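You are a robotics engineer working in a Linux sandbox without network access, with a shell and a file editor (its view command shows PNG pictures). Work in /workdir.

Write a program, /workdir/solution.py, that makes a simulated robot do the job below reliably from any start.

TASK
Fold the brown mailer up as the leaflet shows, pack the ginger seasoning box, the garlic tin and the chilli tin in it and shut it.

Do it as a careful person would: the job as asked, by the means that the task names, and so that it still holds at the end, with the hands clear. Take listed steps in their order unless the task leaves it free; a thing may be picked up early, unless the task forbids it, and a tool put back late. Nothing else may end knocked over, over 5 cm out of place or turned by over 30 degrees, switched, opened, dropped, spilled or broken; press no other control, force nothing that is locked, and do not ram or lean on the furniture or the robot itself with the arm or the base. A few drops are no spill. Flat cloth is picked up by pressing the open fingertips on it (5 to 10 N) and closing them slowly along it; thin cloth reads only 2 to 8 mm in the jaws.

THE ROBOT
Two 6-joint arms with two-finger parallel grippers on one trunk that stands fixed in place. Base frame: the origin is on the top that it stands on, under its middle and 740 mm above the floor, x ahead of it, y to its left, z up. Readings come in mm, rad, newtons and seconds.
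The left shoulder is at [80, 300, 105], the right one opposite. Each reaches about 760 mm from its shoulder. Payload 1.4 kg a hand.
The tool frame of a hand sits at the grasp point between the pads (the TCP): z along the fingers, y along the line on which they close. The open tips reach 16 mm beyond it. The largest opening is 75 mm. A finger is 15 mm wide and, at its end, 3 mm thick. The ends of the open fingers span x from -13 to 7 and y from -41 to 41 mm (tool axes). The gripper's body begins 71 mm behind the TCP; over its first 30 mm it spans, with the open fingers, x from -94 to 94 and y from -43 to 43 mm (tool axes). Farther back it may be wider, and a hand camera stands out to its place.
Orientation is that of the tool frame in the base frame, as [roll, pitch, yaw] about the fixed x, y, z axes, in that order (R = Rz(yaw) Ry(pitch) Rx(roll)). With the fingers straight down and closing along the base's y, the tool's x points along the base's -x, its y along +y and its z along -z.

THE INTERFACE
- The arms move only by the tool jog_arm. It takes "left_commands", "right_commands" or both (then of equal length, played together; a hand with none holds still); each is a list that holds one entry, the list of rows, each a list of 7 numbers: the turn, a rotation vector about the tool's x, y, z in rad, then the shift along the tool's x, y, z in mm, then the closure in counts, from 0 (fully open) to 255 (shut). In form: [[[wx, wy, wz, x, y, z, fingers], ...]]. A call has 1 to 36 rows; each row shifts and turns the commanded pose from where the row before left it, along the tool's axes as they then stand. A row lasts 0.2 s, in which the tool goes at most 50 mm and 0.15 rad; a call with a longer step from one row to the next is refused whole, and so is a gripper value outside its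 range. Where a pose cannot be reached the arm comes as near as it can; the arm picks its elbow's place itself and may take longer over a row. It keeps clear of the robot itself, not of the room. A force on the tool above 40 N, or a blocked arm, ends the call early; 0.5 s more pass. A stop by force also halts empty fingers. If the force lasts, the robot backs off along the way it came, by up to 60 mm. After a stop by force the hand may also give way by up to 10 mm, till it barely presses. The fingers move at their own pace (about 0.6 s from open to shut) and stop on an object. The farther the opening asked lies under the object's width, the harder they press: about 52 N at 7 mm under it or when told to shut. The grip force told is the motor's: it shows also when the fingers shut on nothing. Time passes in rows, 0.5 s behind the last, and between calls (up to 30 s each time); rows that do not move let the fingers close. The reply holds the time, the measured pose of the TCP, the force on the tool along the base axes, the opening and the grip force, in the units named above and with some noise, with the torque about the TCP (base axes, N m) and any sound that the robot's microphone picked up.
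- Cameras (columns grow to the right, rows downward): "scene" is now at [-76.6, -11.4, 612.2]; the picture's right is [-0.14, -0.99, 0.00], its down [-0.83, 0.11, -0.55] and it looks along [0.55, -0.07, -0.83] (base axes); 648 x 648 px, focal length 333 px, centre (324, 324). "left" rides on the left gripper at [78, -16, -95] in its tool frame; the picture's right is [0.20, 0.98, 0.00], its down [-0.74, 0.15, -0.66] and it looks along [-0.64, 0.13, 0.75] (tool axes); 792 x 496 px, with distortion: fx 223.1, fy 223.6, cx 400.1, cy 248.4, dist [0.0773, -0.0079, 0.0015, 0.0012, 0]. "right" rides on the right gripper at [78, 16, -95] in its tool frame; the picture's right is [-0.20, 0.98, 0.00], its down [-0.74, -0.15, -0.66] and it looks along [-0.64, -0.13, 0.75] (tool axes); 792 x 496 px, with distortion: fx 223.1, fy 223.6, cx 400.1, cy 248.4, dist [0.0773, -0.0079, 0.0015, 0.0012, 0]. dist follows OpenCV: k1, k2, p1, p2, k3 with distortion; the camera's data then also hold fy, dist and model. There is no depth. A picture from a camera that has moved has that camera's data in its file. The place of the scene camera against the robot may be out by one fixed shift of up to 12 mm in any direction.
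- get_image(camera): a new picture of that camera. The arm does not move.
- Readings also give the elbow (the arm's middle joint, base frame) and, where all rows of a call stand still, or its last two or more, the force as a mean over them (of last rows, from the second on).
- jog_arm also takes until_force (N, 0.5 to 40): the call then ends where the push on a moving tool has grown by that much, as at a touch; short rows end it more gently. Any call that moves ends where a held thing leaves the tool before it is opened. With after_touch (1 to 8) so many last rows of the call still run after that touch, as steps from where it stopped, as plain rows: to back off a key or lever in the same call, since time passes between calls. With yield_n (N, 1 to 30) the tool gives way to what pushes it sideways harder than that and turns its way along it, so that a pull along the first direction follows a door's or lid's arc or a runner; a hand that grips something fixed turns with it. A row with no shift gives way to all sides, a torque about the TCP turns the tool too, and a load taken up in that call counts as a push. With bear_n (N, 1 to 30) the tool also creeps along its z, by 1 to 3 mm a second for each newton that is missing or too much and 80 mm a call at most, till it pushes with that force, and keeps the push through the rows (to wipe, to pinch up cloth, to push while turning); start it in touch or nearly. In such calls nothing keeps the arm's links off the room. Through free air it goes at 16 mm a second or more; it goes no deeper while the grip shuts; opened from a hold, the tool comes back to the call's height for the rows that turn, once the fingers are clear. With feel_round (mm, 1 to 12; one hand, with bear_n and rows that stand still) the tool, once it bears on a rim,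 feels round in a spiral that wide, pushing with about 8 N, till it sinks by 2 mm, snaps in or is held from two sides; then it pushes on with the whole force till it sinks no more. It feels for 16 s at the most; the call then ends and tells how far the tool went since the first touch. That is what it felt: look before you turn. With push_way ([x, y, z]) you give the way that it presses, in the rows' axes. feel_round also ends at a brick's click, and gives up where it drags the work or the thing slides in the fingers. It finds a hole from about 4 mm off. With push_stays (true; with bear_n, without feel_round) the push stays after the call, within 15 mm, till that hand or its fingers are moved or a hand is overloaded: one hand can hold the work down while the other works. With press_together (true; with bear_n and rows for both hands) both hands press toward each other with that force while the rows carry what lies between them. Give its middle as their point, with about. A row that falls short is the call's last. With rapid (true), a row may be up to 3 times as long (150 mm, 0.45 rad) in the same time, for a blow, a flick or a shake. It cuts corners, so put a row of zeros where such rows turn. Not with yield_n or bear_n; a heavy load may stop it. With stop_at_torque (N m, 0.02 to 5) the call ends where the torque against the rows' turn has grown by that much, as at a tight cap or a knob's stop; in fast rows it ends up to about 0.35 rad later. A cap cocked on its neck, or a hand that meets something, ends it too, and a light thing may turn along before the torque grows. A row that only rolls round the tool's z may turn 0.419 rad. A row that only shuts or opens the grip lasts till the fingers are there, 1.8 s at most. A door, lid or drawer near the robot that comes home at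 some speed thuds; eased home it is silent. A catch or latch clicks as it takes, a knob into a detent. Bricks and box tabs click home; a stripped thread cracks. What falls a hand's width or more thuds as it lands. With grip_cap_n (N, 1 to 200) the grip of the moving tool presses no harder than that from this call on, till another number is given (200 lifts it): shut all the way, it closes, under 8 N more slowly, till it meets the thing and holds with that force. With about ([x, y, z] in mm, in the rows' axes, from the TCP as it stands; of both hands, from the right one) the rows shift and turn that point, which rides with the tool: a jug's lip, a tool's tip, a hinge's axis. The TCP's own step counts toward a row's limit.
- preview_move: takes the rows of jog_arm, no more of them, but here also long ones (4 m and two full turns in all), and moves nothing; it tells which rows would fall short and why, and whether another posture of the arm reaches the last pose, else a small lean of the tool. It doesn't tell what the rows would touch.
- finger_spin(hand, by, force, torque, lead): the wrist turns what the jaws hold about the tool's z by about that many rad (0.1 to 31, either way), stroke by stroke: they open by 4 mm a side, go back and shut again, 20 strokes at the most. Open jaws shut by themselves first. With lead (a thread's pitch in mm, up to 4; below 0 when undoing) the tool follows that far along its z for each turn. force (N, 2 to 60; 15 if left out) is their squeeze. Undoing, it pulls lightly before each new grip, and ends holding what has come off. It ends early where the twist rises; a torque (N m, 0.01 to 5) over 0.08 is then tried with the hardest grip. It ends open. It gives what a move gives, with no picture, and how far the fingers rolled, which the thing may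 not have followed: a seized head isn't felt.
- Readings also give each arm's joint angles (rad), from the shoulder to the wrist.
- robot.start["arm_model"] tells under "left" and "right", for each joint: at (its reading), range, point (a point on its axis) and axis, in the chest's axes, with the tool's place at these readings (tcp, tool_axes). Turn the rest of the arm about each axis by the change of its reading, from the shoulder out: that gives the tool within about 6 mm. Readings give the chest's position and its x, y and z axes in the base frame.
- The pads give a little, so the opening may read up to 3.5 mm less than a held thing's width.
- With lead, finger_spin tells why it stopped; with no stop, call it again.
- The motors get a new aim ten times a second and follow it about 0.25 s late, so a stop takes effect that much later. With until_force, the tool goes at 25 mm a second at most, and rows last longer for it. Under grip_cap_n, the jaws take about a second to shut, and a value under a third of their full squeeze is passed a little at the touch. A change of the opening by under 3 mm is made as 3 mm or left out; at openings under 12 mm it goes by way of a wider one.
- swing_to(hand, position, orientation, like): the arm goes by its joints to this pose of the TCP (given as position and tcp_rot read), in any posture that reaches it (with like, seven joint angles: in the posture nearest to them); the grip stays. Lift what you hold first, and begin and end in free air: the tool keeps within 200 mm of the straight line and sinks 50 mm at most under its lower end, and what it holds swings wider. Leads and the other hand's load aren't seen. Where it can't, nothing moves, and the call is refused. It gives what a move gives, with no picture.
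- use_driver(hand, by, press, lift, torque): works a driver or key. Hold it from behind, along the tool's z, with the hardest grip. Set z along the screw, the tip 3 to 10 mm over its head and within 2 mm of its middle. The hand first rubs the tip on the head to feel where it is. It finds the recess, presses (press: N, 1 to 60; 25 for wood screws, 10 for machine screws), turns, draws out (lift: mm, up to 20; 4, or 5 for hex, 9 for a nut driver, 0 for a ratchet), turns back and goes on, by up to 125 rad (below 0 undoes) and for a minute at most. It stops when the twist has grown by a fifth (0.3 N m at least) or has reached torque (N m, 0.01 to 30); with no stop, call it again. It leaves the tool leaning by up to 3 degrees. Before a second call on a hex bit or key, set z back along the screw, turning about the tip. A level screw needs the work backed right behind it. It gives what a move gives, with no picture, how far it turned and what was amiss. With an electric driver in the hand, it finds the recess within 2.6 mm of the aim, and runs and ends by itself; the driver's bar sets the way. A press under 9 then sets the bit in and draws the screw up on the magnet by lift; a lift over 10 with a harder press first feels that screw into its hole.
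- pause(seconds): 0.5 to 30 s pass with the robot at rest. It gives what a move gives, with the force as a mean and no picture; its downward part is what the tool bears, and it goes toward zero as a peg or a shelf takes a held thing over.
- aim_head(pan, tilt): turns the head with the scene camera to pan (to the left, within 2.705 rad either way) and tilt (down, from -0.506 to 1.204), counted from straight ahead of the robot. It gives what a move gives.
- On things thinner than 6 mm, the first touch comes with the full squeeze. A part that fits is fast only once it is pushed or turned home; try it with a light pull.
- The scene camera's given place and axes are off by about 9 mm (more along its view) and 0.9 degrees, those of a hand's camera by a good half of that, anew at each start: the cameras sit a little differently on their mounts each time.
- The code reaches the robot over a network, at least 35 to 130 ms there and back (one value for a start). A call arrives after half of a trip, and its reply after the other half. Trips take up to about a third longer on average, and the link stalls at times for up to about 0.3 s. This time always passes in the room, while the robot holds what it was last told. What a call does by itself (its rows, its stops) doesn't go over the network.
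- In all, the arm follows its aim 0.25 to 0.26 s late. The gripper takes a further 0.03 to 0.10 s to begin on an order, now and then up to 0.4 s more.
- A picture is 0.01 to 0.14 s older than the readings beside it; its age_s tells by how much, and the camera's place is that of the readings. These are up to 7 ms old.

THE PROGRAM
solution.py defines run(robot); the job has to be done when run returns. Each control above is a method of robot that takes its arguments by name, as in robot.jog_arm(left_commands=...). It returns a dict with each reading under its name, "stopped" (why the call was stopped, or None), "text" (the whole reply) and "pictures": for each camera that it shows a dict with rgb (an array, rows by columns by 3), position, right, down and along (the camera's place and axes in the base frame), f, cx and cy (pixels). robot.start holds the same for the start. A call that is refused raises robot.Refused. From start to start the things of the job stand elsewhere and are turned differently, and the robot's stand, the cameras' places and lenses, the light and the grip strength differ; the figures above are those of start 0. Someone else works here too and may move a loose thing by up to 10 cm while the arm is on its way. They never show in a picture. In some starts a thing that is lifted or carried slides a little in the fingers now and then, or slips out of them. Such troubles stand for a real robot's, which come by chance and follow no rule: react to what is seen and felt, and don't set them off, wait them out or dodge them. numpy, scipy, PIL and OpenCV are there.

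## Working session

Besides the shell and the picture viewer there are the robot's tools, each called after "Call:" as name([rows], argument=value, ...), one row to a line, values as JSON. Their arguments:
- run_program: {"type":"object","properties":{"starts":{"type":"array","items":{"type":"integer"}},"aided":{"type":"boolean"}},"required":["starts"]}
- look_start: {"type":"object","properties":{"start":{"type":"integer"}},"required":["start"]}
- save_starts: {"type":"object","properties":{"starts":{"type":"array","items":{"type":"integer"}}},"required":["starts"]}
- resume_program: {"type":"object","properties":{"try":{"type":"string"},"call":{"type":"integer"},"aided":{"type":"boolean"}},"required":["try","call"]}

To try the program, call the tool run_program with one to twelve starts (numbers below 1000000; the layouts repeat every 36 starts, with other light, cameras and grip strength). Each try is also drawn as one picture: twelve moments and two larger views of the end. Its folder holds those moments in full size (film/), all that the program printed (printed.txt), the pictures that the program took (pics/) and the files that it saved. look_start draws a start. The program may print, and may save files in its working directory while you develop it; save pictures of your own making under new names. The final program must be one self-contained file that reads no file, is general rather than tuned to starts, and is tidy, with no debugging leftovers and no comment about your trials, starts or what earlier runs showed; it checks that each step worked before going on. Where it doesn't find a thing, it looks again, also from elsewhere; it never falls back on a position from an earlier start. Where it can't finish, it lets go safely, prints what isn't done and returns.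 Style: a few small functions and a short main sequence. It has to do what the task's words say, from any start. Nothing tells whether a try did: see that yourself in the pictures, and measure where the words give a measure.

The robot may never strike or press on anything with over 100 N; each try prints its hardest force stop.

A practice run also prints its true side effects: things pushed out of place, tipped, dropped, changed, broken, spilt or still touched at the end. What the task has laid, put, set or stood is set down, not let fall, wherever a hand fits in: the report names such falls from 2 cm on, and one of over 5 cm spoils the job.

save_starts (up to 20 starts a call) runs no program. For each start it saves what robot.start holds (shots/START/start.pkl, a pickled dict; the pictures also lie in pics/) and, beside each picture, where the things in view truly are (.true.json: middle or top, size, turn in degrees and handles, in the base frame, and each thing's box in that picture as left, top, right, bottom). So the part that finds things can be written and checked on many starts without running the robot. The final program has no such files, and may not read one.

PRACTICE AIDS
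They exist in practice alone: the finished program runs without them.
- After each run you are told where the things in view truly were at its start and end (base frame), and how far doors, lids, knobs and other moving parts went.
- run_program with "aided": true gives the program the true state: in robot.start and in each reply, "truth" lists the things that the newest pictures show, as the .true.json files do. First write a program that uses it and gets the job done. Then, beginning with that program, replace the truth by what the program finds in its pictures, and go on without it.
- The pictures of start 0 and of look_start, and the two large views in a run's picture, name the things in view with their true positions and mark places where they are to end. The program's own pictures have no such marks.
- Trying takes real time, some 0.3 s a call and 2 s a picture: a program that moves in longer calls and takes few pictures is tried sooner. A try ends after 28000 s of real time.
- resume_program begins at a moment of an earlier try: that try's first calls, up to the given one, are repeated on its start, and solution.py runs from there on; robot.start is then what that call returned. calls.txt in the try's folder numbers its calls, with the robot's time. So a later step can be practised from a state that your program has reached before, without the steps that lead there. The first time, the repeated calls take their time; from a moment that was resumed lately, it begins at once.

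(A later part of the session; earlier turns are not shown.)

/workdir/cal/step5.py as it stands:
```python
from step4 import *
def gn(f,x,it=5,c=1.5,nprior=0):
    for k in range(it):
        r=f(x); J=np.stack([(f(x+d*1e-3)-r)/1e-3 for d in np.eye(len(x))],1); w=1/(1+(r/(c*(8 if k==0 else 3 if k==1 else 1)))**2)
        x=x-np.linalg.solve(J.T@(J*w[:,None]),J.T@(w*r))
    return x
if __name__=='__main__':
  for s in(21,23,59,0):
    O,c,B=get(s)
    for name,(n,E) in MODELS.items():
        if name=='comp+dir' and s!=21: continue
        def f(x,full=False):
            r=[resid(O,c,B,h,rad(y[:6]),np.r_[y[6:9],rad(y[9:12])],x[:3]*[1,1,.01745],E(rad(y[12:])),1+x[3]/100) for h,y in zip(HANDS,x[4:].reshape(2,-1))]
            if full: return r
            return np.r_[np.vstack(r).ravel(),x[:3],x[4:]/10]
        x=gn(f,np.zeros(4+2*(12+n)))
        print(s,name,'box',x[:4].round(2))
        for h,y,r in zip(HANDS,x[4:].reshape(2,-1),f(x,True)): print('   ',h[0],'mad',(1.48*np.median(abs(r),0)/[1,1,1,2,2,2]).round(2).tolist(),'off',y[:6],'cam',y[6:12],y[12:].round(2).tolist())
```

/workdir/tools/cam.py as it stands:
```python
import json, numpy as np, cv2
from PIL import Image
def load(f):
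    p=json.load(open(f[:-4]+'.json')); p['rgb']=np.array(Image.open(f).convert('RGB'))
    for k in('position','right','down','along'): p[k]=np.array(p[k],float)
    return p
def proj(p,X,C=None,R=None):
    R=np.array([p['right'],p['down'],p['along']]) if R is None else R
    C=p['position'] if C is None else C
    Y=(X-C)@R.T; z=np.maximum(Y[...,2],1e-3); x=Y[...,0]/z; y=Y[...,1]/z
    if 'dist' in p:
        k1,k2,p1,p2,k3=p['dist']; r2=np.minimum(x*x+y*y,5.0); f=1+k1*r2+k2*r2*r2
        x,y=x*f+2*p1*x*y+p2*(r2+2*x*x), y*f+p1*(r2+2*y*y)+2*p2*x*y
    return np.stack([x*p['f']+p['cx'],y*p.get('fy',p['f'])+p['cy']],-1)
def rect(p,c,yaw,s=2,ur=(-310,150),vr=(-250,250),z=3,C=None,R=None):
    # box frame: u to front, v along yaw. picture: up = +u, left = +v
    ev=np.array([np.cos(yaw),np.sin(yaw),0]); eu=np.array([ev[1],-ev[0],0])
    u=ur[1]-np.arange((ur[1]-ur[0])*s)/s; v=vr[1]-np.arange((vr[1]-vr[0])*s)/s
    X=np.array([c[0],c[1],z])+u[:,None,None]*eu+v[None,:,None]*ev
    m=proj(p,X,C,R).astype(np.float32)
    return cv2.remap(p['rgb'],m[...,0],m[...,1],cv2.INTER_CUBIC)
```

```bash
cd /workdir && cat src/c_box.py src/d_view.py; cat cal/t1.py; cat tools/build.py
```

```text
# ---------------------------------------------------------------- the mailer
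# Flat coordinates in mm: u toward the front wall, v along it, origin in the middle of the base.

CARD = 3.0


def mirrored(half):
    return half + [(u, -v) for u, v in half[::-1]]


def make_panels():
    """Each panel as (parent, point on its crease, way from the crease to its free edge, outline)."""
    panels = {
        'base': (None, (0, 0), (1, 0), mirrored([(56.5, 98.3), (-56.5, 98.3)])),
        'front': ('base', (56.5, 0), (1, 0),
                  mirrored([(110, 3), (113, 8), (120, 10), (120, 96.3), (56.5, 96.3)])),
        'back': ('base', (-56.5, 0), (-1, 0), mirrored([(-56.5, 96.3), (-119.5, 96.3)])),
        'lid': ('back', (-119.5, 0), (-1, 0), mirrored([(-119.5, 87.4), (-230, 87.4)])),
        'tuck': ('lid', (-230, 0), (-1, 0), mirrored([(-230, 82.7), (-264, 82.7), (-280, 78), (-287, 63)])),
    }
    ear = [(59.6, 95), (118, 95), (116.3, 123), (102, 148.2), (62.5, 148.2), (59.6, 146)]
    wing = [(-122.7, 87.4), (-128.5, 106), (-136, 116), (-152.4, 130.8), (-170, 141.7), (-204.6, 141.7),
            (-224, 87.4)]
    edge = [(51, 230.4), (41.7, 230.4), (39.7, 233.1), (19.9, 233.1), (17.9, 230.4)]
    for s, name in ((1, '+'), (-1, '-')):
        parts = {
            'front ear': ('front', 95, ear),
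            'back ear': ('back', 95, [(-u, v) for u, v in ear]),
            'outer': ('base', 98.3, [(58.1, 98.3), (58.1, 161.3), (-58.1, 161.3), (-58.1, 98.3)]),
            'top': ('outer' + name, 161.3, [(54.2, 161.3), (54.2, 168.2), (-54.2, 168.2), (-54.2, 161.3)]),
            'inner': ('top' + name, 168.2,
                      [(54.2, 168.2)] + edge + [(-u, v) for u, v in edge[::-1]] + [(-54.2, 168.2)]),
            'wing': ('lid', 87.4, wing)}
        for part, (parent, crease, outline) in parts.items():
            panels[part + name] = (parent, (0, s * crease), (0, s), [(u, s * v) for u, v in outline])
    return {name: (parent, vec(*point, CARD / 2), vec(*way, 0), np.array(outline, float))
            for name, (parent, point, way, outline) in panels.items()}


PANELS = make_panels()
NAMES = list(PANELS)
SLOTS = [np.array([(u - 11.8, v - 2.6), (u + 11.8, v - 2.6), (u + 11.8, v + 2.6), (u - 11.8, v + 2.6)])
         for u in (-29.9, 29.9) for v in (-92.4, 92.4)]


def panel_map():
    """The index of the panel at each mm of the flat blank, from (-300, -250) on; -1 where there is none."""
    labels = np.full((450, 500), -1, np.int32)
    for label, outline in [*enumerate(p[3] for p in PANELS.values()), *((-1, slot) for slot in SLOTS)]:
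        cv2.fillPoly(labels, [np.int32((outline[:, ::-1] + (250, 300)) * 16)], label, shift=4)
    return labels


def edge_points():
    """Points along all edges: place, tangent, outward normal, panel, and whether the edge is a crease."""
    rows = []
    for index, outline, hole in [*((i, p[3], 1) for i, p in enumerate(PANELS.values())),
                                 *((0, slot, -1) for slot in SLOTS)]:
        _, point, way, _ = PANELS[NAMES[index]]
        ahead = np.roll(outline, -1, 0)
        sense = hole * np.sign(np.sum(outline[:, 0] * ahead[:, 1] - outline[:, 1] * ahead[:, 0]))
        for a, b in zip(outline, ahead):
            length = np.linalg.norm(b - a)
            t = (b - a) / max(length, 1e-6)
            n = sense * vec(t[1], -t[0])
            count = int(length / (5 if hole > 0 else 3))
            for s in (np.arange(count) + 0.5) / max(count, 1):
                p = a + (b - a) * s
                crease = index > 0 and abs((p - point[:2]) @ way[:2]) < 0.1
                child = hole > 0 and any(parent == NAMES[index] and abs((p - q[:2]) @ w[:2]) < 2
                                         for parent, q, w, _ in PANELS.values())
                if not child:
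                    rows.append([*p, CARD / 2, *t, 0, *n, 0, index, crease])
    rows = np.array(rows)
    return rows[:, :3], rows[:, 3:6], rows[:, 6:9], rows[:, 9].astype(int), rows[:, 10] > 0


LABELS = panel_map()
EDGE_PLACE, EDGE_TANGENT, EDGE_NORMAL, EDGE_PANEL, EDGE_CREASE = edge_points()


class Box:
    """The mailer's state: x, y, heading of its front and the angle of each crease (mm, degrees)."""

    def __init__(self, x, y, front):
        self.state = np.r_[x, y, front, np.zeros(len(NAMES) - 1)]

    def __getitem__(self, name):
        return self.state[2 + NAMES.index(name)]

    def __setitem__(self, name, angle):
        self.state[2 + NAMES.index(name)] = angle

    @property
    def middle(self):
        return vec(*self.state[:2], 0)

    @property
    def axes(self):
        return turn(Z, self.state[2])

    def at(self, u, v, z):
        return self.middle + self.axes @ vec(u, v, z)

    def way(self, u, v, z):
        return self.axes @ unit(vec(u, v, z))


def panel_poses(state):
    """Rotation and shift of each panel from flat coordinates into the base frame."""
    Rs, ts = [turn(Z, state[2])], [vec(*state[:2], 0)]
    for (parent, point, way, _), angle in zip(list(PANELS.values())[1:], state[3:]):
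        i, R = NAMES.index(parent), turn(vec(way[1], -way[0], 0), angle)
        Rs.append(Rs[i] @ R)
        ts.append(ts[i] + Rs[i] @ (point - R @ point))
    return np.array(Rs), np.array(ts)


def card_along(poses, origin, points, skip):
    """For rays from origin through points, the share of the way at which they first meet card."""
    Rs, ts = poses
    o = np.einsum('pji,pj->pi', Rs, origin - ts)
    d = np.einsum('pji,nj->npi', Rs, points - origin)
    s = (CARD / 2 - o[:, 2]) / np.where(abs(d[..., 2]) < 1e-9, 1e-9, d[..., 2])
    cell = np.clip(o[:, :2] + d[..., :2] * s[..., None] + (300.5, 250.5), 0, (449, 499)).astype(int)
    index = np.arange(len(Rs))
    hit = (LABELS[cell[..., 0], cell[..., 1]] == index) & (s > 0) & (index != skip[:, None])
    return np.where(hit, s, np.inf).min(1)


# ---------------------------------------------------------------- seeing

FINGER = np.array([(8, -1, 18), (8, 5, 18), (-15, -1, 10), (9, 1, -70), (9, 28, -70), (9, 27, -50),
                   (-70, 1, -55), (-70, 27, -55)], float)
BODY = np.array([(x, y, z) for x in (-90, 8) for y in (-50, 50) for z in (-110, -60)], float)
MAST = [(Z * z, 65 if z < 60 else 35) for z in range(0, 400, 25)]


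class View:
    """A picture with its camera's pose, and a mask of what the robot itself hides in it."""

    def __init__(self, picture, place, axes, arms=()):
        self.rgb, self.place, self.axes = picture['rgb'], place, axes
        self.f = vec(picture['f'], picture.get('fy', picture['f']))
        self.centre = vec(picture['cx'], picture['cy'])
        self.lens = picture.get('dist', np.zeros(5))
        smooth = cv2.GaussianBlur(self.rgb.astype(np.float32), (0, 0), 0.7)
        self.light = np.log(smooth.sum(2) + 30)
        brown = smooth[..., 0] - smooth[..., 2]
        self.brown = brown / max(np.percentile(brown, 95), 25)
        self.hidden = np.zeros(self.rgb.shape[:2], np.uint8)
        self.hide(MAST + [ball for arm in arms for ball in arm.balls()], arms)

    def project(self, points, place=None, axes=None):
        local = (points - (self.place if place is None else place)) @ (self.axes if axes is None else axes).T
        x, y = (local[..., i] / np.maximum(local[..., 2], 1e-3) for i in (0, 1))
        k1, k2, p1, p2, _ = self.lens
        r2 = np.minimum(x * x + y * y, 5.0)
        k = 1 + k1 * r2 + k2 * r2 * r2
        return np.stack([x * k + 2 * p1 * x * y + p2 * (r2 + 2 * x * x),
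                         y * k + p1 * (r2 + 2 * y * y) + 2 * p2 * x * y], -1).clip(-9, 9) * self.f + self.centre

    def hide(self, balls, arms):
        shapes = [middle + radius * unit(np.array([(x, y, z) for x in (-1, 0, 1) for y in (-1, 0, 1)
                                                   for z in (-1, 0, 1)], float))
                  for middle, radius in balls if np.linalg.norm(middle - self.place) > 150]
        for arm in arms:
            p, R = arm.pose()
            shapes += [p + part @ R.T for part in
                       (BODY, *((FINGER + Y * arm.gap / 2) * (1, s, 1) for s in (1, -1)))]
        for corners in shapes:
            if ((corners - self.place) @ self.axes[2]).min() > 5:
                cv2.fillConvexPoly(self.hidden, cv2.convexHull(np.int32(self.project(corners))), 1)
        self.hidden = cv2.dilate(self.hidden, np.ones((7, 7)))

    def shows(self, points, pixels):
        inside = ((pixels > 3) & (pixels < vec(*self.hidden.shape[::-1]) - 4)).all(-1)
        return (inside & ((points - self.place) @ self.axes[2] > 20)
                & (self.sample(self.hidden, pixels, 0) == 0))

    @staticmethod
    def sample(image, pixels, order=1):
        return map_coordinates(image, [pixels[..., 1], pixels[..., 0]], order=order, mode='nearest')


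def outline(view, state, chosen=slice(None)):
    """The box's visible edges in a view: panel, flat place, pixel, outward normal, and card behind or not."""
    poses = Rs, ts = panel_poses(state)
    panel, crease = EDGE_PANEL[chosen], EDGE_CREASE[chosen]
    R = Rs[panel]
    place, tangent, normal = (np.einsum('nij,nj->ni', R, a[chosen])
                              for a in (EDGE_PLACE, EDGE_TANGENT, EDGE_NORMAL))
    place += ts[panel]
    sight = unit(view.place - place)
    facing, side = (sight * R[:, :, 2]).sum(1), (sight * normal).sum(1)
    flat = EDGE_PLACE[chosen] - Z * (CARD / 2 * np.sign(facing * side))[:, None]
    edge = np.einsum('nij,nj->ni', R, flat) + ts[panel]
    across = unit(np.cross(tangent, sight))
    across *= np.sign((across * normal).sum(1, keepdims=True) + 1e-9)
    pixel = view.project(edge)
    along = unit(view.project(edge + 0.5 * tangent) - pixel)[:, ::-1] * (1, -1)
    along *= np.sign(((view.project(edge + 0.5 * across) - pixel) * along).sum(1, keepdims=True) + 1e-9)
    distance = np.linalg.norm(view.place - place, axis=1)
    beyond = card_along(poses, view.place, edge + 2.5 * across, panel)
    seen = (view.shows(edge, pixel) & ((card_along(poses, view.place, edge - across, panel) - 1) * distance > -4)
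            & (abs(beyond - 1) * distance > 6) & (abs((tangent * sight).sum(1)) < 0.95)
            & (~crease | (state[2 + panel] > 30)))
    return panel[seen], flat[seen], pixel[seen], along[seen], np.isfinite(beyond)[seen]


def edge_strength(view, pixel, normal, on_card, reach):
    """How much the picture looks like an edge of the card at each step along the normals."""
    steps = np.arange(-reach - 1, reach + 1.01, 0.5)
    at = pixel[:, None] + steps[:, None] * normal[:, None]
    brown, light = view.sample(view.brown, at), view.sample(view.light, at)
    strength = np.where(on_card[:, None], 2 * abs(light[:, :-4] - light[:, 4:]), brown[:, :-4] - brown[:, 4:])
    return steps[2:-2], strength * (view.sample(view.hidden, at[:, 2:-2], 0) == 0)


def match_edges(view, state, reach):
    """Visible edge points with the pixel at which the picture shows them, and how many were looked for."""
    panel, flat, pixel, normal, on_card = outline(view, state)
    steps, strength = edge_strength(view, pixel, normal, on_card, reach)
    best = np.clip((strength * np.exp(-0.8 * (steps / reach) ** 2)).argmax(1), 1, len(steps) - 2)
    a, b, c = (strength[np.arange(len(best)), best + k] for k in (-1, 0, 1))
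    offset = steps[best] + 0.5 * np.clip(0.5 * (a - c) / (a - 2 * b + c - 1e-6), -1, 1)
    found = b > 0.12
    return panel[found], flat[found], (pixel + offset[:, None] * normal)[found], normal[found], len(found)


def fit(views, state, spread, camera_spread, reaches):
    """Fits the box's state and each camera's pose to the edges in the views.

    The spreads tell how far each may be off. Gives the state and the share of edge points that match."""
    free = np.flatnonzero(spread)
    poses = [(view.place, view.axes) for view in views]
    scale = np.r_[spread[free], np.tile(np.repeat(camera_spread, 3), len(views))]
    x, start = np.zeros(len(scale)), state.copy()

    def unpack(x):
        now = start.copy()
        now[free] += x[:len(free)]
        return now, [(place + d[:3], axes @ rot(np.radians(d[3:])))
                     for (place, axes), d in zip(poses, x[len(free):].reshape(-1, 6))]

    def residuals(x):
        now, cameras = unpack(x)
        Rs, ts = panel_poses(now)
        return np.concatenate([x / scale] + [
            0.5 * ((view.project(np.einsum('nij,nj->ni', Rs[panel], flat) + ts[panel], *camera) - pixel)
                   * normal).sum(1)
            for view, camera, (panel, flat, pixel, normal, _) in zip(views, cameras, matches)])

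    for reach in reaches:
        matches = [match_edges(view, state, reach) for view in views]
        x = solve(residuals, x, (reach / 4, max(reach / 12, 0.3)), slice(len(x), None))
        state, cameras = unpack(x)
        for view, camera in zip(views, cameras):
            view.place, view.axes = camera
    good = np.sum(abs(residuals(x)[len(x):]) < 0.6)
    return state, good / max(sum(m[4] for m in matches), 1), good


import sys,pickle,time; sys.path.insert(0,'/workdir')
from lib import *
from PIL import Image
def draw(view,state,k=1):
    im=(view.rgb*(1-.35*view.hidden[...,None])).astype(np.uint8); im=cv2.resize(im,None,fx=k,fy=k,interpolation=cv2.INTER_CUBIC)
    _,_,px,_,oc=outline(view,state)
    for p,o in zip(px,oc): cv2.circle(im,tuple(np.int32(((p+.5)*k-.5)*16).tolist()),14,(0,80,255) if o else (255,0,0),-1,cv2.LINE_AA,4)
    return im
if __name__=='__main__':
  ims=[];tips=[]
  MT=pickle.load(open('mounts.pkl','rb'))
  for s in(21,23,59,0):
    d=pickle.load(open(f'/workdir/runs/013_start{s}/cal.pkl','rb')); st=pickle.load(open(f'/workdir/shots/{s%36}/start.pkl','rb')); b=d['truth']['brown mailer']
    box=Box(*b['centre'][:2],b['yaw']-90); A={h:Arm(h,st) for h in HANDS}; o=''; t=time.time()
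    for i,x in enumerate(d['D']):
        if i%2: continue
        a=A[x['hand']]; a.q=ik(a.hand,*x['pose'])[0]; a.gap=x['gap']; v=View(x['pic'],*a.camera(),[a])
        _,sh,n=fit([v],box.state,np.zeros(19),(20,5),(30,25,15,15,8,4,2.5)); o+=f' {sh*100:.0f}'
        if i in(2,40) and s in(21,59): ims.append(draw(v,box.state))
    print(s,o,round((time.time()-t)/26,2))
  Image.fromarray(np.vstack([np.hstack(ims[:2]),np.hstack(ims[2:])])).save('/workdir/out/a.png')
import glob
open('/workdir/lib.py','w').write(''.join(open(f).read() for f in sorted(glob.glob('/workdir/src/*.py'))))
```

View /workdir/out/a.png

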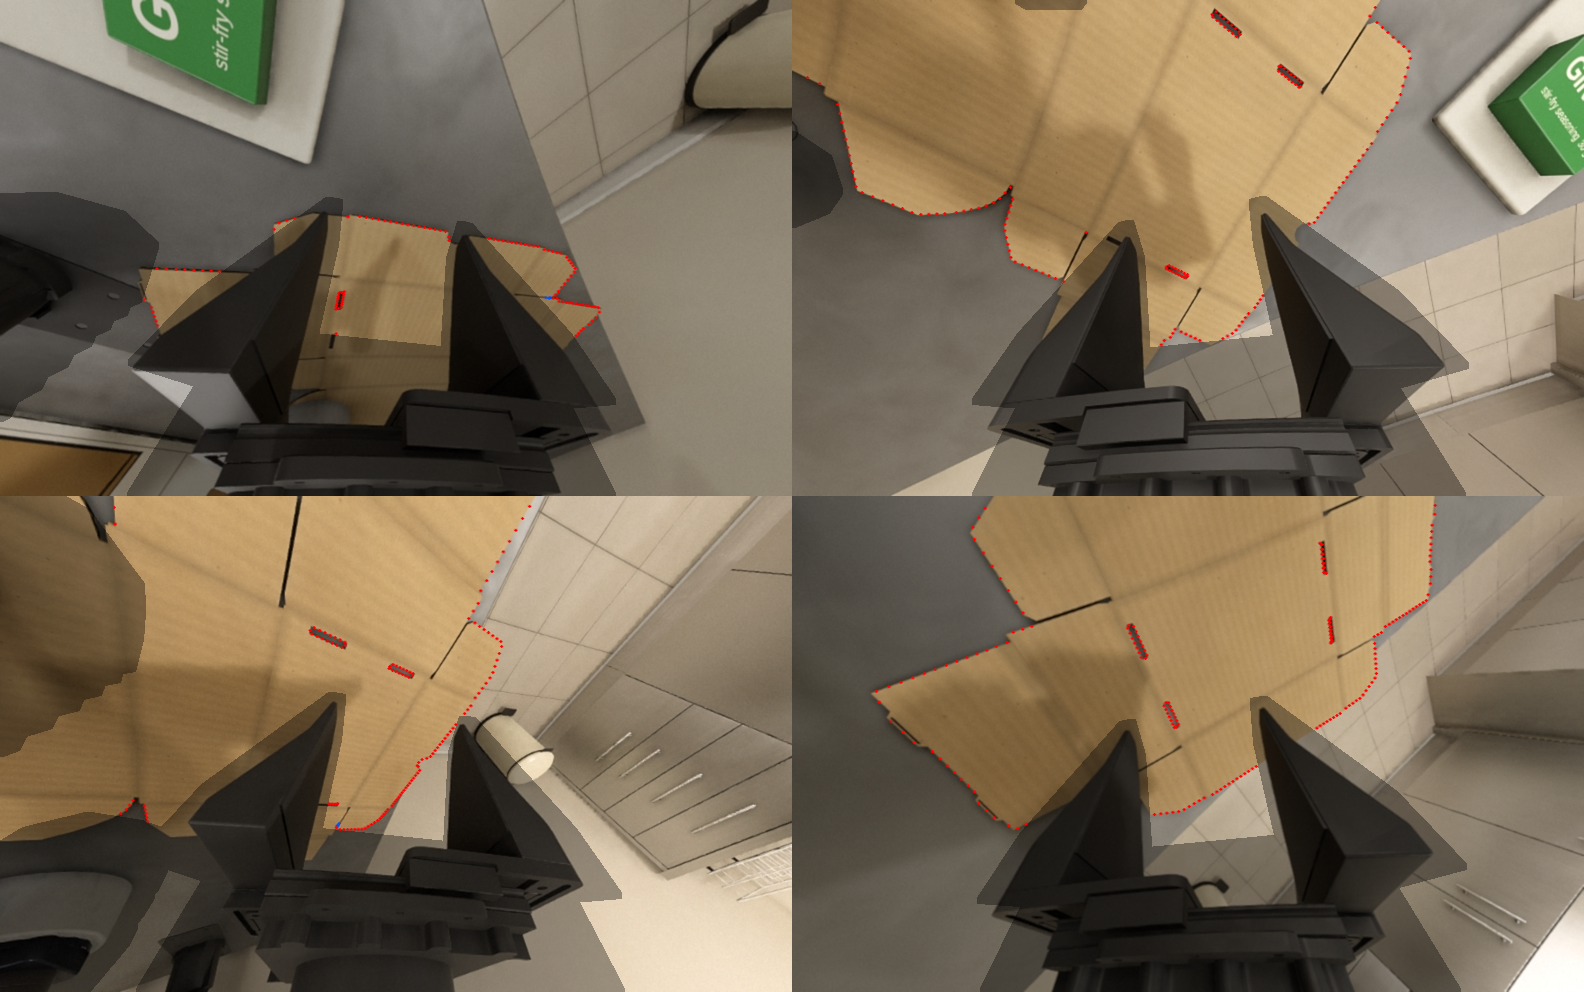

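View /workdir/start0/pics/000_scene.png

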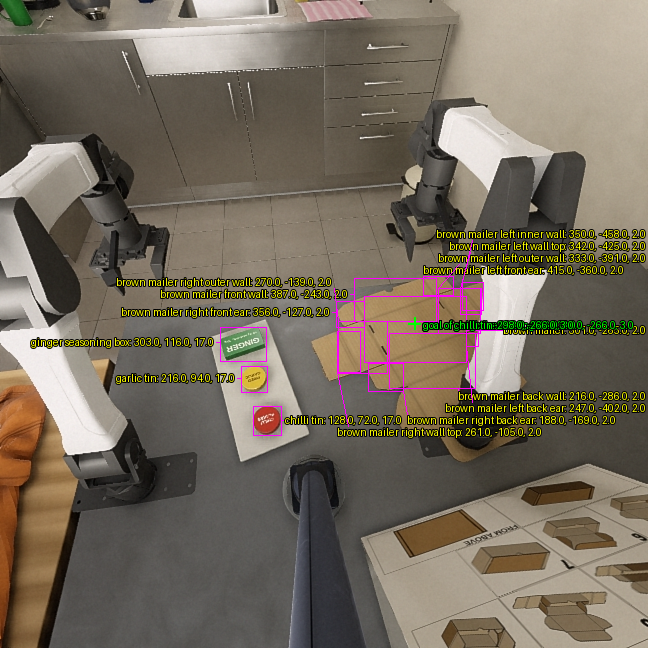

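```bash
cd /workdir && cat dev.py tools/dry.py; cat solution.py; ls runs | tail -30; ls cal
```

```text
"""Development helpers (experiments with the truth)."""
import os, time, json
from core import *
np.set_printoptions(precision=1,suppress=True,linewidth=220)
START=int(os.getcwd().split('start')[-1].split('_')[0]) if 'start' in os.getcwd() else -1
def I(v): return '('+','.join(str(int(round(x))) for x in v)+')'
def pose(r,h): return np.array(r[h+'_position'],float), Rotation.from_euler('xyz',r[h+'_tcp_rot']).as_matrix()
def tilt(az,t,cam):
    """fingers lean by t deg from straight down toward azimuth az; camera side toward azimuth cam (or a vector)"""
    z=vec(np.cos(rad(az))*np.sin(rad(t)),np.sin(rad(az))*np.sin(rad(t)),-np.cos(rad(t)))
    if np.isscalar(cam):
        R=frame(-Z,vec(np.cos(rad(cam)),np.sin(rad(cam)),0))
        return rot(unit(np.cross(-Z,z)+1e-12)*rad(t))@R
    return frame(z,cam)
class Bot:
    def __init__(s,robot):
        s.robot=robot; s.r=robot.start; s.cmd={h:pose(s.r,h) for h in HANDS}
        s.g={h:int(round(np.clip(255*(1-s.r[h+'_finger_gap']/75),0,255))) for h in HANDS}
        s.g={h:255 if g>245 else 0 if g<5 else g for h,g in s.g.items()}
        s.n=0; s.t0=time.time(); s.truth={}
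        s.note(s.r)
    def note(s,r):
        for t in r.get('truth') or []: s.truth[t['name'].replace('brown mailer ','')]=t
    def ang(s):
        t={x['name'].replace('brown mailer ',''):x for x in s.r.get('truth') or []}
        short=lambda n:''.join(w[0] for w in n.split()).upper() if n!='lid' else 'lid'
        b=t.get('brown mailer')
        return (f"box{I(b['centre'])} {b['yaw']:.0f} t{b['tilt']} " if b else '')+' '.join(f"{short(n)}={x['now']:.0f}" for n,x in sorted(t.items()) if 'now' in x and abs(x['now'])>0.9)
    def go(s,left=None,right=None,v=30,w=0.13,tag='',hold=0,quiet=False,**kw):
        """each hand: list of (p,R[,grip]) waypoints; None entries hold"""
        plan={h:([x] if isinstance(x,tuple) else list(x)) for h,x in(('left',left),('right',right)) if x is not None}
        N=max(len(x) for x in plan.values()); rows={h:[] for h in plan}
        for k in range(N):
            seg={}; n=1
            for h,x in plan.items():
                p0,R0=s.cmd[h]; wp=x[k] if k<len(x) and x[k] is not None else (p0,R0)
                p,R=(p0 if wp[0] is None else np.array(wp[0],float)),(R0 if wp[1] is None else wp[1])
                if len(wp)>2:
                    if wp[2]!=s.g[h]: n=max(n,3 if abs(wp[2]-s.g[h])>100 else 1)
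                    s.g[h]=wp[2]
                q,m=ik(h,p,R)
                if m<0: print('   !! limit',h,p,np.degrees(q),round(m,2))
                seg[h]=(p-p0,log(R0.T@R),R0); s.cmd[h]=(p,R)
                n=max(n,int(np.ceil(max(np.linalg.norm(seg[h][0])/v,np.linalg.norm(seg[h][1])/w)-1e-6)))
            for h,(d,a,R) in seg.items():
                for i in range(n):
                    rows[h].append([*map(float,a/n),*map(float,R.T@d/n),int(s.g[h])]); R=R@rot(a/n)
        for h in rows: rows[h]+=[[0,0,0,0,0,0,int(s.g[h])]]*hold
        for i in range(0,len(rows[h]),36):
            s.r=s.robot.jog_arm(**{h+'_commands':[rows[h][i:i+36]] for h in rows},**kw); s.n+=1
            extra=[l for l in s.r['text'].split('\n') if not l.startswith(('clock','left_','right_','chest','head pan')) and 'joints allow' not in l and 'stops so far' not in l]
            extra=[l[:110] for l in extra if 'as much as was asked' not in l]
            if extra: print('   TEXT',extra)
            if s.r['stopped'] or 'out of reach' in s.r['text']:
                for h in rows: s.cmd[h]=pose(s.r,h)
                break
        s.note(s.r)
        if not quiet or s.r['stopped']: s.rep(tag,list(plan))
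        return s.r
    def rep(s,tag='',hands=HANDS):
        o=f"#{s.n} {tag}"
        for h in hands:
            p,R=pose(s.r,h); o+=f" {h[0].upper()}{I(p)} e{I(p-s.cmd[h][0])} F{I(s.r[h+'_wrist_force'])} g{s.r[h+'_finger_gap']:.0f}"
        print(o,'|',s.ang())
    def pic(s,*cams):
        for c in cams:
            r=s.robot.get_image(camera=c); s.n+=1; s.note(r); s.r['truth']=r.get('truth')
            json.dump({h:[x.tolist() for x in pose(s.r,h)] for h in HANDS}|{'truth':r.get('truth'),'q':{h:s.r[h+'_joint angles'] for h in HANDS},'gap':{h:s.r[h+'_finger_gap'] for h in HANDS}},open(f'pose{s.n:03d}.json','w'))
        return r['pictures'][c]
    def touch(s,h,d=-Z,far=30,f=2.5,back=0):
        s.go(**{h:[(s.cmd[h][0]+d*far,None)]},v=2,until_force=f,tag='touch')
        return pose(s.r,h)[0]
    def head(s,pan,tilt): s.r=s.robot.aim_head(pan=pan,tilt=tilt); s.n+=1
    def wait(s,t): s.r=s.robot.pause(seconds=t); s.n+=1; s.rep('wait',[])
    def swing(s,h,p,R):
        s.r=s.robot.swing_to(hand=h,position=list(map(float,p)),orientation=list(map(float,Rotation.from_matrix(R).as_euler('xyz')))); s.n+=1
        s.cmd[h]=(np.array(p,float),R); s.rep('swing',[h])
    def box(s):
        b=s.truth['brown mailer']; a=rad(b['yaw']); v=vec(np.cos(a),np.sin(a),0); u=np.cross(v,Z)
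        return vec(*b['centre'][:2],0),np.column_stack([u,v,Z])
def at(p,R,tool=(0,0,16),g=None):
    q=np.array(p,float)-R@np.array(tool,float)
    return (q,R) if g is None else (q,R,g)
"""ideal robot: catches joint limits and crashes before a real run"""
import sys,os,pickle,json,glob,importlib.util
sys.path.insert(0,'/workdir')
from core import *
S=int(sys.argv[1]); d=f'/tmp/dry_start{S}'; os.makedirs(d,exist_ok=True); os.chdir(d)
class Fake:
    class Refused(Exception): pass
    def __init__(s):
        s.start=pickle.load(open(f'/workdir/shots/{S%36}/start.pkl','rb')); T={}
        for f in glob.glob(f'/workdir/shots/{S%36}/pics/*.true.json'):
            t=json.load(open(f))
            for x in (t if isinstance(t,list) else t['things']): T[x['name']]=x
        s.start['truth']=list(T.values()); s.t=0
        s.P={h:[np.array(s.start[h+'_position']),Rotation.from_euler('xyz',s.start[h+'_tcp_rot']).as_matrix(),75] for h in HANDS}
    def out(s,stopped=None):
        r=dict(s.start,text='',stopped=stopped,clock=s.t)
        for h,(p,R,g) in s.P.items():
            r[h+'_position']=list(p); r[h+'_tcp_rot']=list(Rotation.from_matrix(R).as_euler('xyz')); r[h+'_finger_gap']=g
            q=ik(h,p,R)[0]; r[h+'_joint angles']=[q[0],q[1],0,*q[2:]]
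        return r
    def jog_arm(s,**k):
        s.t+=0.6
        for h in HANDS:
            rows=k.get(h+'_commands',[[]])[0]; worst=(9,)
            for row in rows:
                s.t+=0.2/len([x for x in k if 'commands' in x])
                p,R,g=s.P[h]; p=p+R@row[3:6]; R=R@rot(row[:3]); g=75*(1-row[6]/255); s.P[h]=[p,R,g]
                q,m=ik(h,p,R)
                if m<worst[0]: worst=(m,p.round(),np.degrees(q).round())
                if 'until_force' in k and min((p+R@vec(x,y*(g/2+3),16))[2] for x in(-7,7) for y in(-1,1))<3: return s.out('touch')
            if worst[0]<0.03: print('!!!! LIMIT',h,worst)
        return s.out()
    def swing_to(s,hand,position,orientation,**k):
        s.P[hand][:2]=np.array(position),Rotation.from_euler('xyz',orientation).as_matrix(); s.t+=2
        q,m=ik(hand,*s.P[hand][:2])
        if m<0.03: print('!!!! LIMIT swing',hand,np.degrees(q).round())
        return s.out()
    def __getattr__(s,n): return lambda **k:s.out()
import solution
f=Fake(); solution.run(f); print('dry time',round(f.t))
import sys; sys.path.insert(0,'/workdir')
from dev import *
import pickle
def jmove(b,h,p,R,g=None):
    q0=ik(h,*b.cmd[h])[0]; q1=ik(h,p,R)[0]
    n=int(np.ceil(abs(q1-q0).max()/0.1))+1
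    W=[]
    for s in np.linspace(0,1,n+1)[1:]:
        x,r,_=fk(h,q0+(q1-q0)*s); x[2]=max(x[2],70); W.append((x,r) if g is None else (x,r,g))
    b.go(**{h:W},v=49,w=0.149,hold=2,quiet=True)
def run(robot):
    b=Bot(robot); b.head(0.0,1.1); b.pic('scene'); c,B=b.box(); rng=np.random.default_rng(START); D=[]
    def snap(h):
        r=robot.pause(seconds=0.5); P=robot.get_image(camera=h)['pictures'][h]
        D.append(dict(hand=h,pic=P,q=r[h+'_joint angles'],pose=pose(r,h),gap=r[h+'_finger_gap'],F=r[h+'_wrist_force'],cmd=b.cmd[h]))
    for h in HANDS:
        o=HANDS[h=='left']; jmove(b,o,vec(330,300*SIDE[o],300),tilt(0,45,180))
        k=0
        while k<26:
            p=c+vec(rng.uniform(-90,120),rng.uniform(-160,160),rng.uniform(70,190))
            az=np.degrees(np.arctan2(p[1]-300*SIDE[h],p[0]-60))
            R=tilt(rng.uniform(0,360),rng.uniform(0,50),az+180+rng.uniform(-110,110))
            q,m=ik(h,p,R); C=p+R@vec(78,0,-95); d=R@vec(-.64,0,.75); w=p+R@WRIST
            if m<0.12 or d[2]>-0.45 or min(np.hypot(*x[:2]) for x in(p,C,w))<150 or np.hypot(w[0]-60,w[1]-300*SIDE[h])<170 or w[1]*SIDE[h]<-60: continue
            if np.linalg.norm(C-d*C[2]/d[2]-c)>110: continue
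            jmove(b,h,p,R,255 if k%4==3 else 0); snap(h); k+=1
        jmove(b,h,vec(330,300*SIDE[h],300),tilt(0,45,180))
    pickle.dump(dict(D=D,truth=b.truth),open('cal.pkl','wb'))
003_start31
004_start21
005_start0
005_start21
006_start0
006_start21
007_start21
008_start21
008_start57
008_start93
009_start23
009_start59
010_start131
010_start23
010_start59
010_start95
011_start21
011_start57
012_start21
012_start57
013_start0
013_start21
013_start23
013_start59
flat.py
mounts.pkl
poses1.pkl
poses2.pkl
poses3.pkl
step1.py
step2.py
step3.py
step4.py
step5.py
step6.py
step7.py
step8.py
t1.py
```

```bash
cd /workdir && cat tools/top.py; cat tools/mont.py; python3 - <<'E'
import json,glob
t=json.load(open('shots/0/pics/000_scene.true.json'))
t=t if isinstance(t,list) else t['things']
for x in t: print(json.dumps(x)[:330])
E
```

```text
import sys; sys.path.insert(0,'tools')
from cam import *
import pickle
from PIL import ImageDraw
ims=[]
for s in range(36):
    p=pickle.load(open(f'shots/{s}/start.pkl','rb'))['pictures']['scene']
    k=4; x=520-np.arange(180)*k; y=760-np.arange(330)*k
    Xw=np.stack(np.broadcast_arrays(x[:,None],y[None,:],0*x[:,None]),-1).astype(float)
    m=proj(p,Xw).astype(np.float32); im=Image.fromarray(cv2.remap(p['rgb'],m[...,0],m[...,1],cv2.INTER_LINEAR)); d=ImageDraw.Draw(im)
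    for xx in (0,400): d.line([(0,(520-xx)/k),(330,(520-xx)/k)],fill=(0,255,255))
    for yy in (0,): d.line([((760-yy)/k,0),((760-yy)/k,180)],fill=(0,255,255))
    d.text((2,2),str(s),fill=(255,0,0),font_size=18); ims.append(np.array(im))
Image.fromarray(np.vstack([np.hstack(ims[i:i+6]) for i in range(0,36,6)])).save('out/a.png')
import sys
from PIL import Image, ImageDraw
def mont(files,out,cols=2,w=792):
    ims=[Image.open(f).convert('RGB') for f in files]
    ims=[i.resize((w,int(i.height*w/i.width)),Image.LANCZOS) if i.width>i.height else i.resize((int(w*0.8),int(w*0.8)),Image.LANCZOS) for i in ims]
    rows=[ims[i:i+cols] for i in range(0,len(ims),cols)]
    H=sum(max(i.height for i in r) for r in rows); W=max(sum(i.width for i in r) for r in rows)
    M=Image.new('RGB',(W,H)); y=0;k=0
    for r in rows:
        x=0
        for i in r:
            M.paste(i,(x,y)); ImageDraw.Draw(M).text((x+4,y+2),files[k].split('/')[-1][:-4],fill=(255,0,0),font_size=16); x+=i.width;k+=1
        y+=max(i.height for i in r)
    M.save(out)
if __name__=='__main__':
    cols=int(sys.argv[1]); w=int(sys.argv[2]); mont(sys.argv[3:],'/workdir/out/a.png',cols,w)
{"name": "brown mailer", "centre": [301.0, -265.0, 2.0], "size": [196.0, 113.0, 3.0], "yaw": 104.0, "tilt": 0, "foot_top_z": [0.0, 3.0], "box": [364, 296, 466, 362]}
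{"name": "ginger seasoning box", "centre": [303.0, 116.0, 17.0], "size": [85.0, 48.0, 17.0], "yaw": 104.0, "tilt": 0, "foot_top_z": [8.0, 25.0], "box": [220, 327, 266, 361]}
{"name": "brown mailer inside", "top": [298.0, -266.0, 3.0], "size": [152.0, 86.0], "yaw": 104.0}
{"name": "garlic tin", "centre": [216.0, 94.0, 17.0], "size": [50.0, 50.0, 17.0], "yaw": 104.0, "tilt": 0, "foot_top_z": [8.0, 25.0], "box": [241, 366, 267, 392]}
{"name": "chilli tin", "centre": [128.0, 72.0, 17.0], "size": [50.0, 50.0, 17.0], "yaw": 104.0, "tilt": 0, "foot_top_z": [8.0, 25.0], "box": [253, 406, 281, 435]}
{"name": "brown mailer front wall", "centre": [387.0, -243.0, 2.0], "moves": "turns", "axis": [0.24, -0.97, 0.0], "pivot": [356.0, -251.0, 2.0], "now": 0.0, "shut_open": [90.0, 0.0], "box": [354, 278, 436, 321]}
{"name": "brown mailer left front ear", "centre": [415.0, -360.0, 2.0], "handles": [[416.0, -380.0, 2.0]], "moves": "turns", "axis": [-0.97, -0.24, 0.0], "pivot": [411.0, -335.0, 2.0], "now": -0.0, "shut_open": [90.0, 0.0], "box": [423, 276, 453, 295]}
{"name": "brown mailer left outer wall", "centre": [333.0, -391.0, 2.0], "moves": "turns", "axis": [-0.97, -0.24, 0.0], "pivot": [325.0, -360.0, 2.0], "now": -0.0, "shut_open": [90.0, 0.0], "box": [438, 288, 480, 333]}
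{"name": "brown mailer left wall top", "centre": [342.0, -425.0, 2.0], "moves": "turns", "axis": [-0.97, -0.24, 0.0], "pivot": [341.0, -421.0, 2.0], "now": 0.0, "shut_open": [90.0, 0.0], "box": [460, 288, 481, 314]}
{"name": "brown mailer left inner wall", "centre": [350.0, -458.0, 2.0], "handles": [[355.0, -481.0, 2.0]], "moves": "turns", "axis": [-0.97, -0.24, 0.0], "pivot": [342.0, -428.0, 2.0], "now": 0.0, "shut_open": [90.0, 0.0], "box": [462, 282, 483, 310]}
{"name": "brown mailer right front ear", "centre": [356.0, -127.0, 2.0], "handles": [[348.0, -109.0, 2.0]], "moves": "turns", "axis": [0.97, 0.24, 0.0], "pivot": [365.0, -151.0, 2.0], "now": -0.0, "shut_open": [90.0, 0.0], "box": [336, 301, 364, 327]}
{"name": "brown mailer back wall", "centre": [216.0, -286.0, 2.0], "moves": "turns", "axis": [-0.24, 0.97, 0.0], "pivot": [247.0, -278.0, 2.0], "now": -0.0, "shut_open": [90.0, 0.0], "box": [389, 333, 475, 388]}
{"name": "brown mailer left back ear", "centre": [247.0, -402.0, 2.0], "handles": [[255.0, -420.0, 2.0]], "moves": "turns", "axis": [-0.97, -0.24, 0.0], "pivot": [238.0, -378.0, 2.0], "now": 0.0, "shut_open": [90.0, 0.0], "box": [466, 329, 478, 346]}
{"name": "brown mailer right outer wall", "centre": [270.0, -139.0, 2.0], "moves": "turns", "axis": [0.97, 0.24, 0.0], "pivot": [278.0, -169.0, 2.0], "now": -0.0, "shut_open": [90.0, 0.0], "box": [338, 321, 387, 373]}
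{"name": "brown mailer right wall top", "centre": [261.0, -105.0, 2.0], "moves": "turns", "axis": [0.97, 0.24, 0.0], "pivot": [262.0, -108.0, 2.0], "now": 0.0, "shut_open": [90.0, 0.0], "box": [337, 331, 360, 372]}
{"name": "brown mailer right back ear", "centre": [188.0, -169.0, 2.0], "handles": [[187.0, -150.0, 2.0]], "moves": "turns", "axis": [0.97, 0.24, 0.0], "pivot": [192.0, -194.0, 2.0], "now": 0.0, "shut_open": [90.0, 0.0], "box": [368, 363, 403, 391]}
```

```bash
cd /workdir && grep -rl -i "board\|tray" runs shots start0 --include=*.txt --include=*.json | head; ls runs/013_start0 | head; python3 tools/top.py
```

```text
runs/011_start21/pose002.json
runs/013_start21/pose002.json
runs/008_start57/pose002.json
runs/011_start57/pose002.json
runs/008_start21/pose002.json
runs/006_start0/pose012.json
runs/006_start0/pose016.json
runs/006_start0/pose014.json
runs/006_start0/pose010.json
runs/006_start0/pose006.json
cal.pkl
calls.txt
film
film.png
pics
pose002.json
printed.txt
solution.py
```

View /workdir/out/a.png

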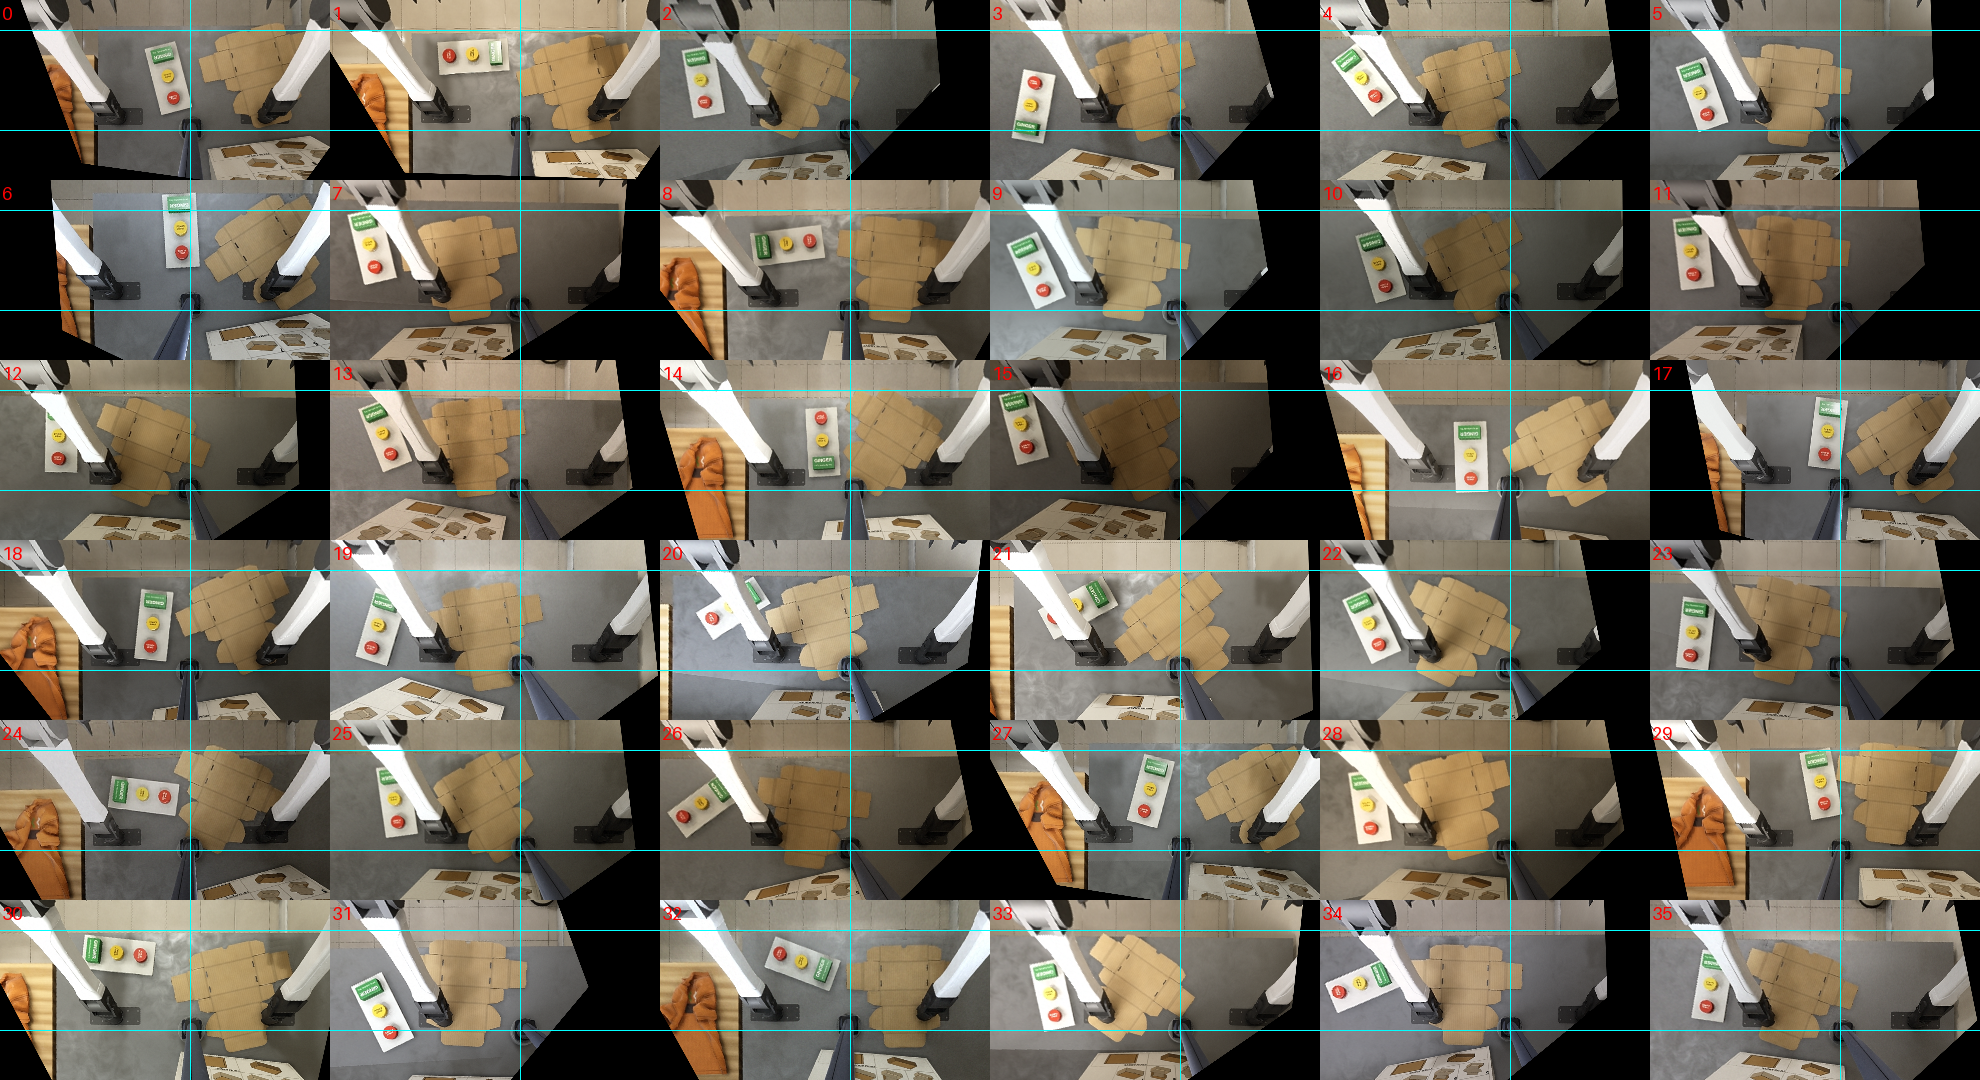

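```bash
cd /workdir && python3 - <<'E'
import json
t=json.load(open('runs/013_start21/pose002.json'))['truth']
for x in t:
    if 'mailer' not in x['name']: print(json.dumps(x)[:400])
E
cat core.py | head -5; cat cal/step8.py | head -60
```

```text
{"name": "ginger seasoning box", "centre": [291.0, 302.0, 17.0], "size": [85.0, 48.0, 17.0], "yaw": 28.0, "tilt": 0, "foot_top_z": [8.0, 25.0]}
{"name": "garlic tin", "centre": [249.0, 382.0, 17.0], "size": [50.0, 50.0, 17.0], "yaw": 28.0, "tilt": 0, "foot_top_z": [8.0, 25.0]}
{"name": "white prep board", "centre": [249.0, 382.0, 4.0], "size": [130.0, 280.0, 8.0], "yaw": 28.0, "tilt": 0, "foot_top_z": [0.0, 8.0]}
import numpy as np
from scipy.spatial.transform import Rotation

X, Y, Z = np.eye(3)
HANDS = ('left', 'right')
from step5 import *
MT={}
for s in(21,23,59,0):
    O,c,B=get(s)
    for h in HANDS:
        def f(y):
            r=resid(O,c-y[12:15],B,h,rad(y[:6]),np.r_[y[6:9],rad(y[9:12])],np.zeros(3),lambda q,t,d,l:rad(vec(0,0,.1,.45,.3,0))*t,.993)
            return np.r_[r.ravel(),y[:12]/10,y[12:15]/30]
        y=gn(f,np.zeros(15)); m,Rm=O[h][0][1]; MT[s,h]=(m+y[6:9],Rm@rot(rad(y[9:12])).T)
pickle.dump(MT,open('mounts.pkl','wb'))
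ims=[]
for s,h in((21,'left'),(23,'right')):
    D,c,B=data(s)
    for shut in(False,True):
        L=[x for x in D if x['hand']==h and (x['gap']<30)==shut]; im=np.mean([x['pic']['rgb'] for x in L],0); im=(255*(im/255)**.6).astype(np.uint8)
        im=cv2.resize(im[180:460,140:660],None,fx=1.9,fy=1.9,interpolation=cv2.INTER_CUBIC); g=L[0]['gap']/2
        for sg in(1,-1):
            for x,y,z in((7,0,16),(-7,0,16),(7,3,16),(-7,3,16),(7,0,-55),(7,30,-55),(-90,0,-55),(-13,0,0)):
                m=(proj(L[0]['pic'],vec(x,sg*(g+y),z),*MT[s,h])-[140,180]+.5)*1.9-.5; cv2.circle(im,tuple(m.round().astype(int).tolist()),2,(255,0,0) if x==7 else (0,255,0),-1)
        ims.append(im)
Image.fromarray(np.vstack([np.hstack(ims[:2]),np.hstack(ims[2:])])).save('/workdir/out/a.png')
```

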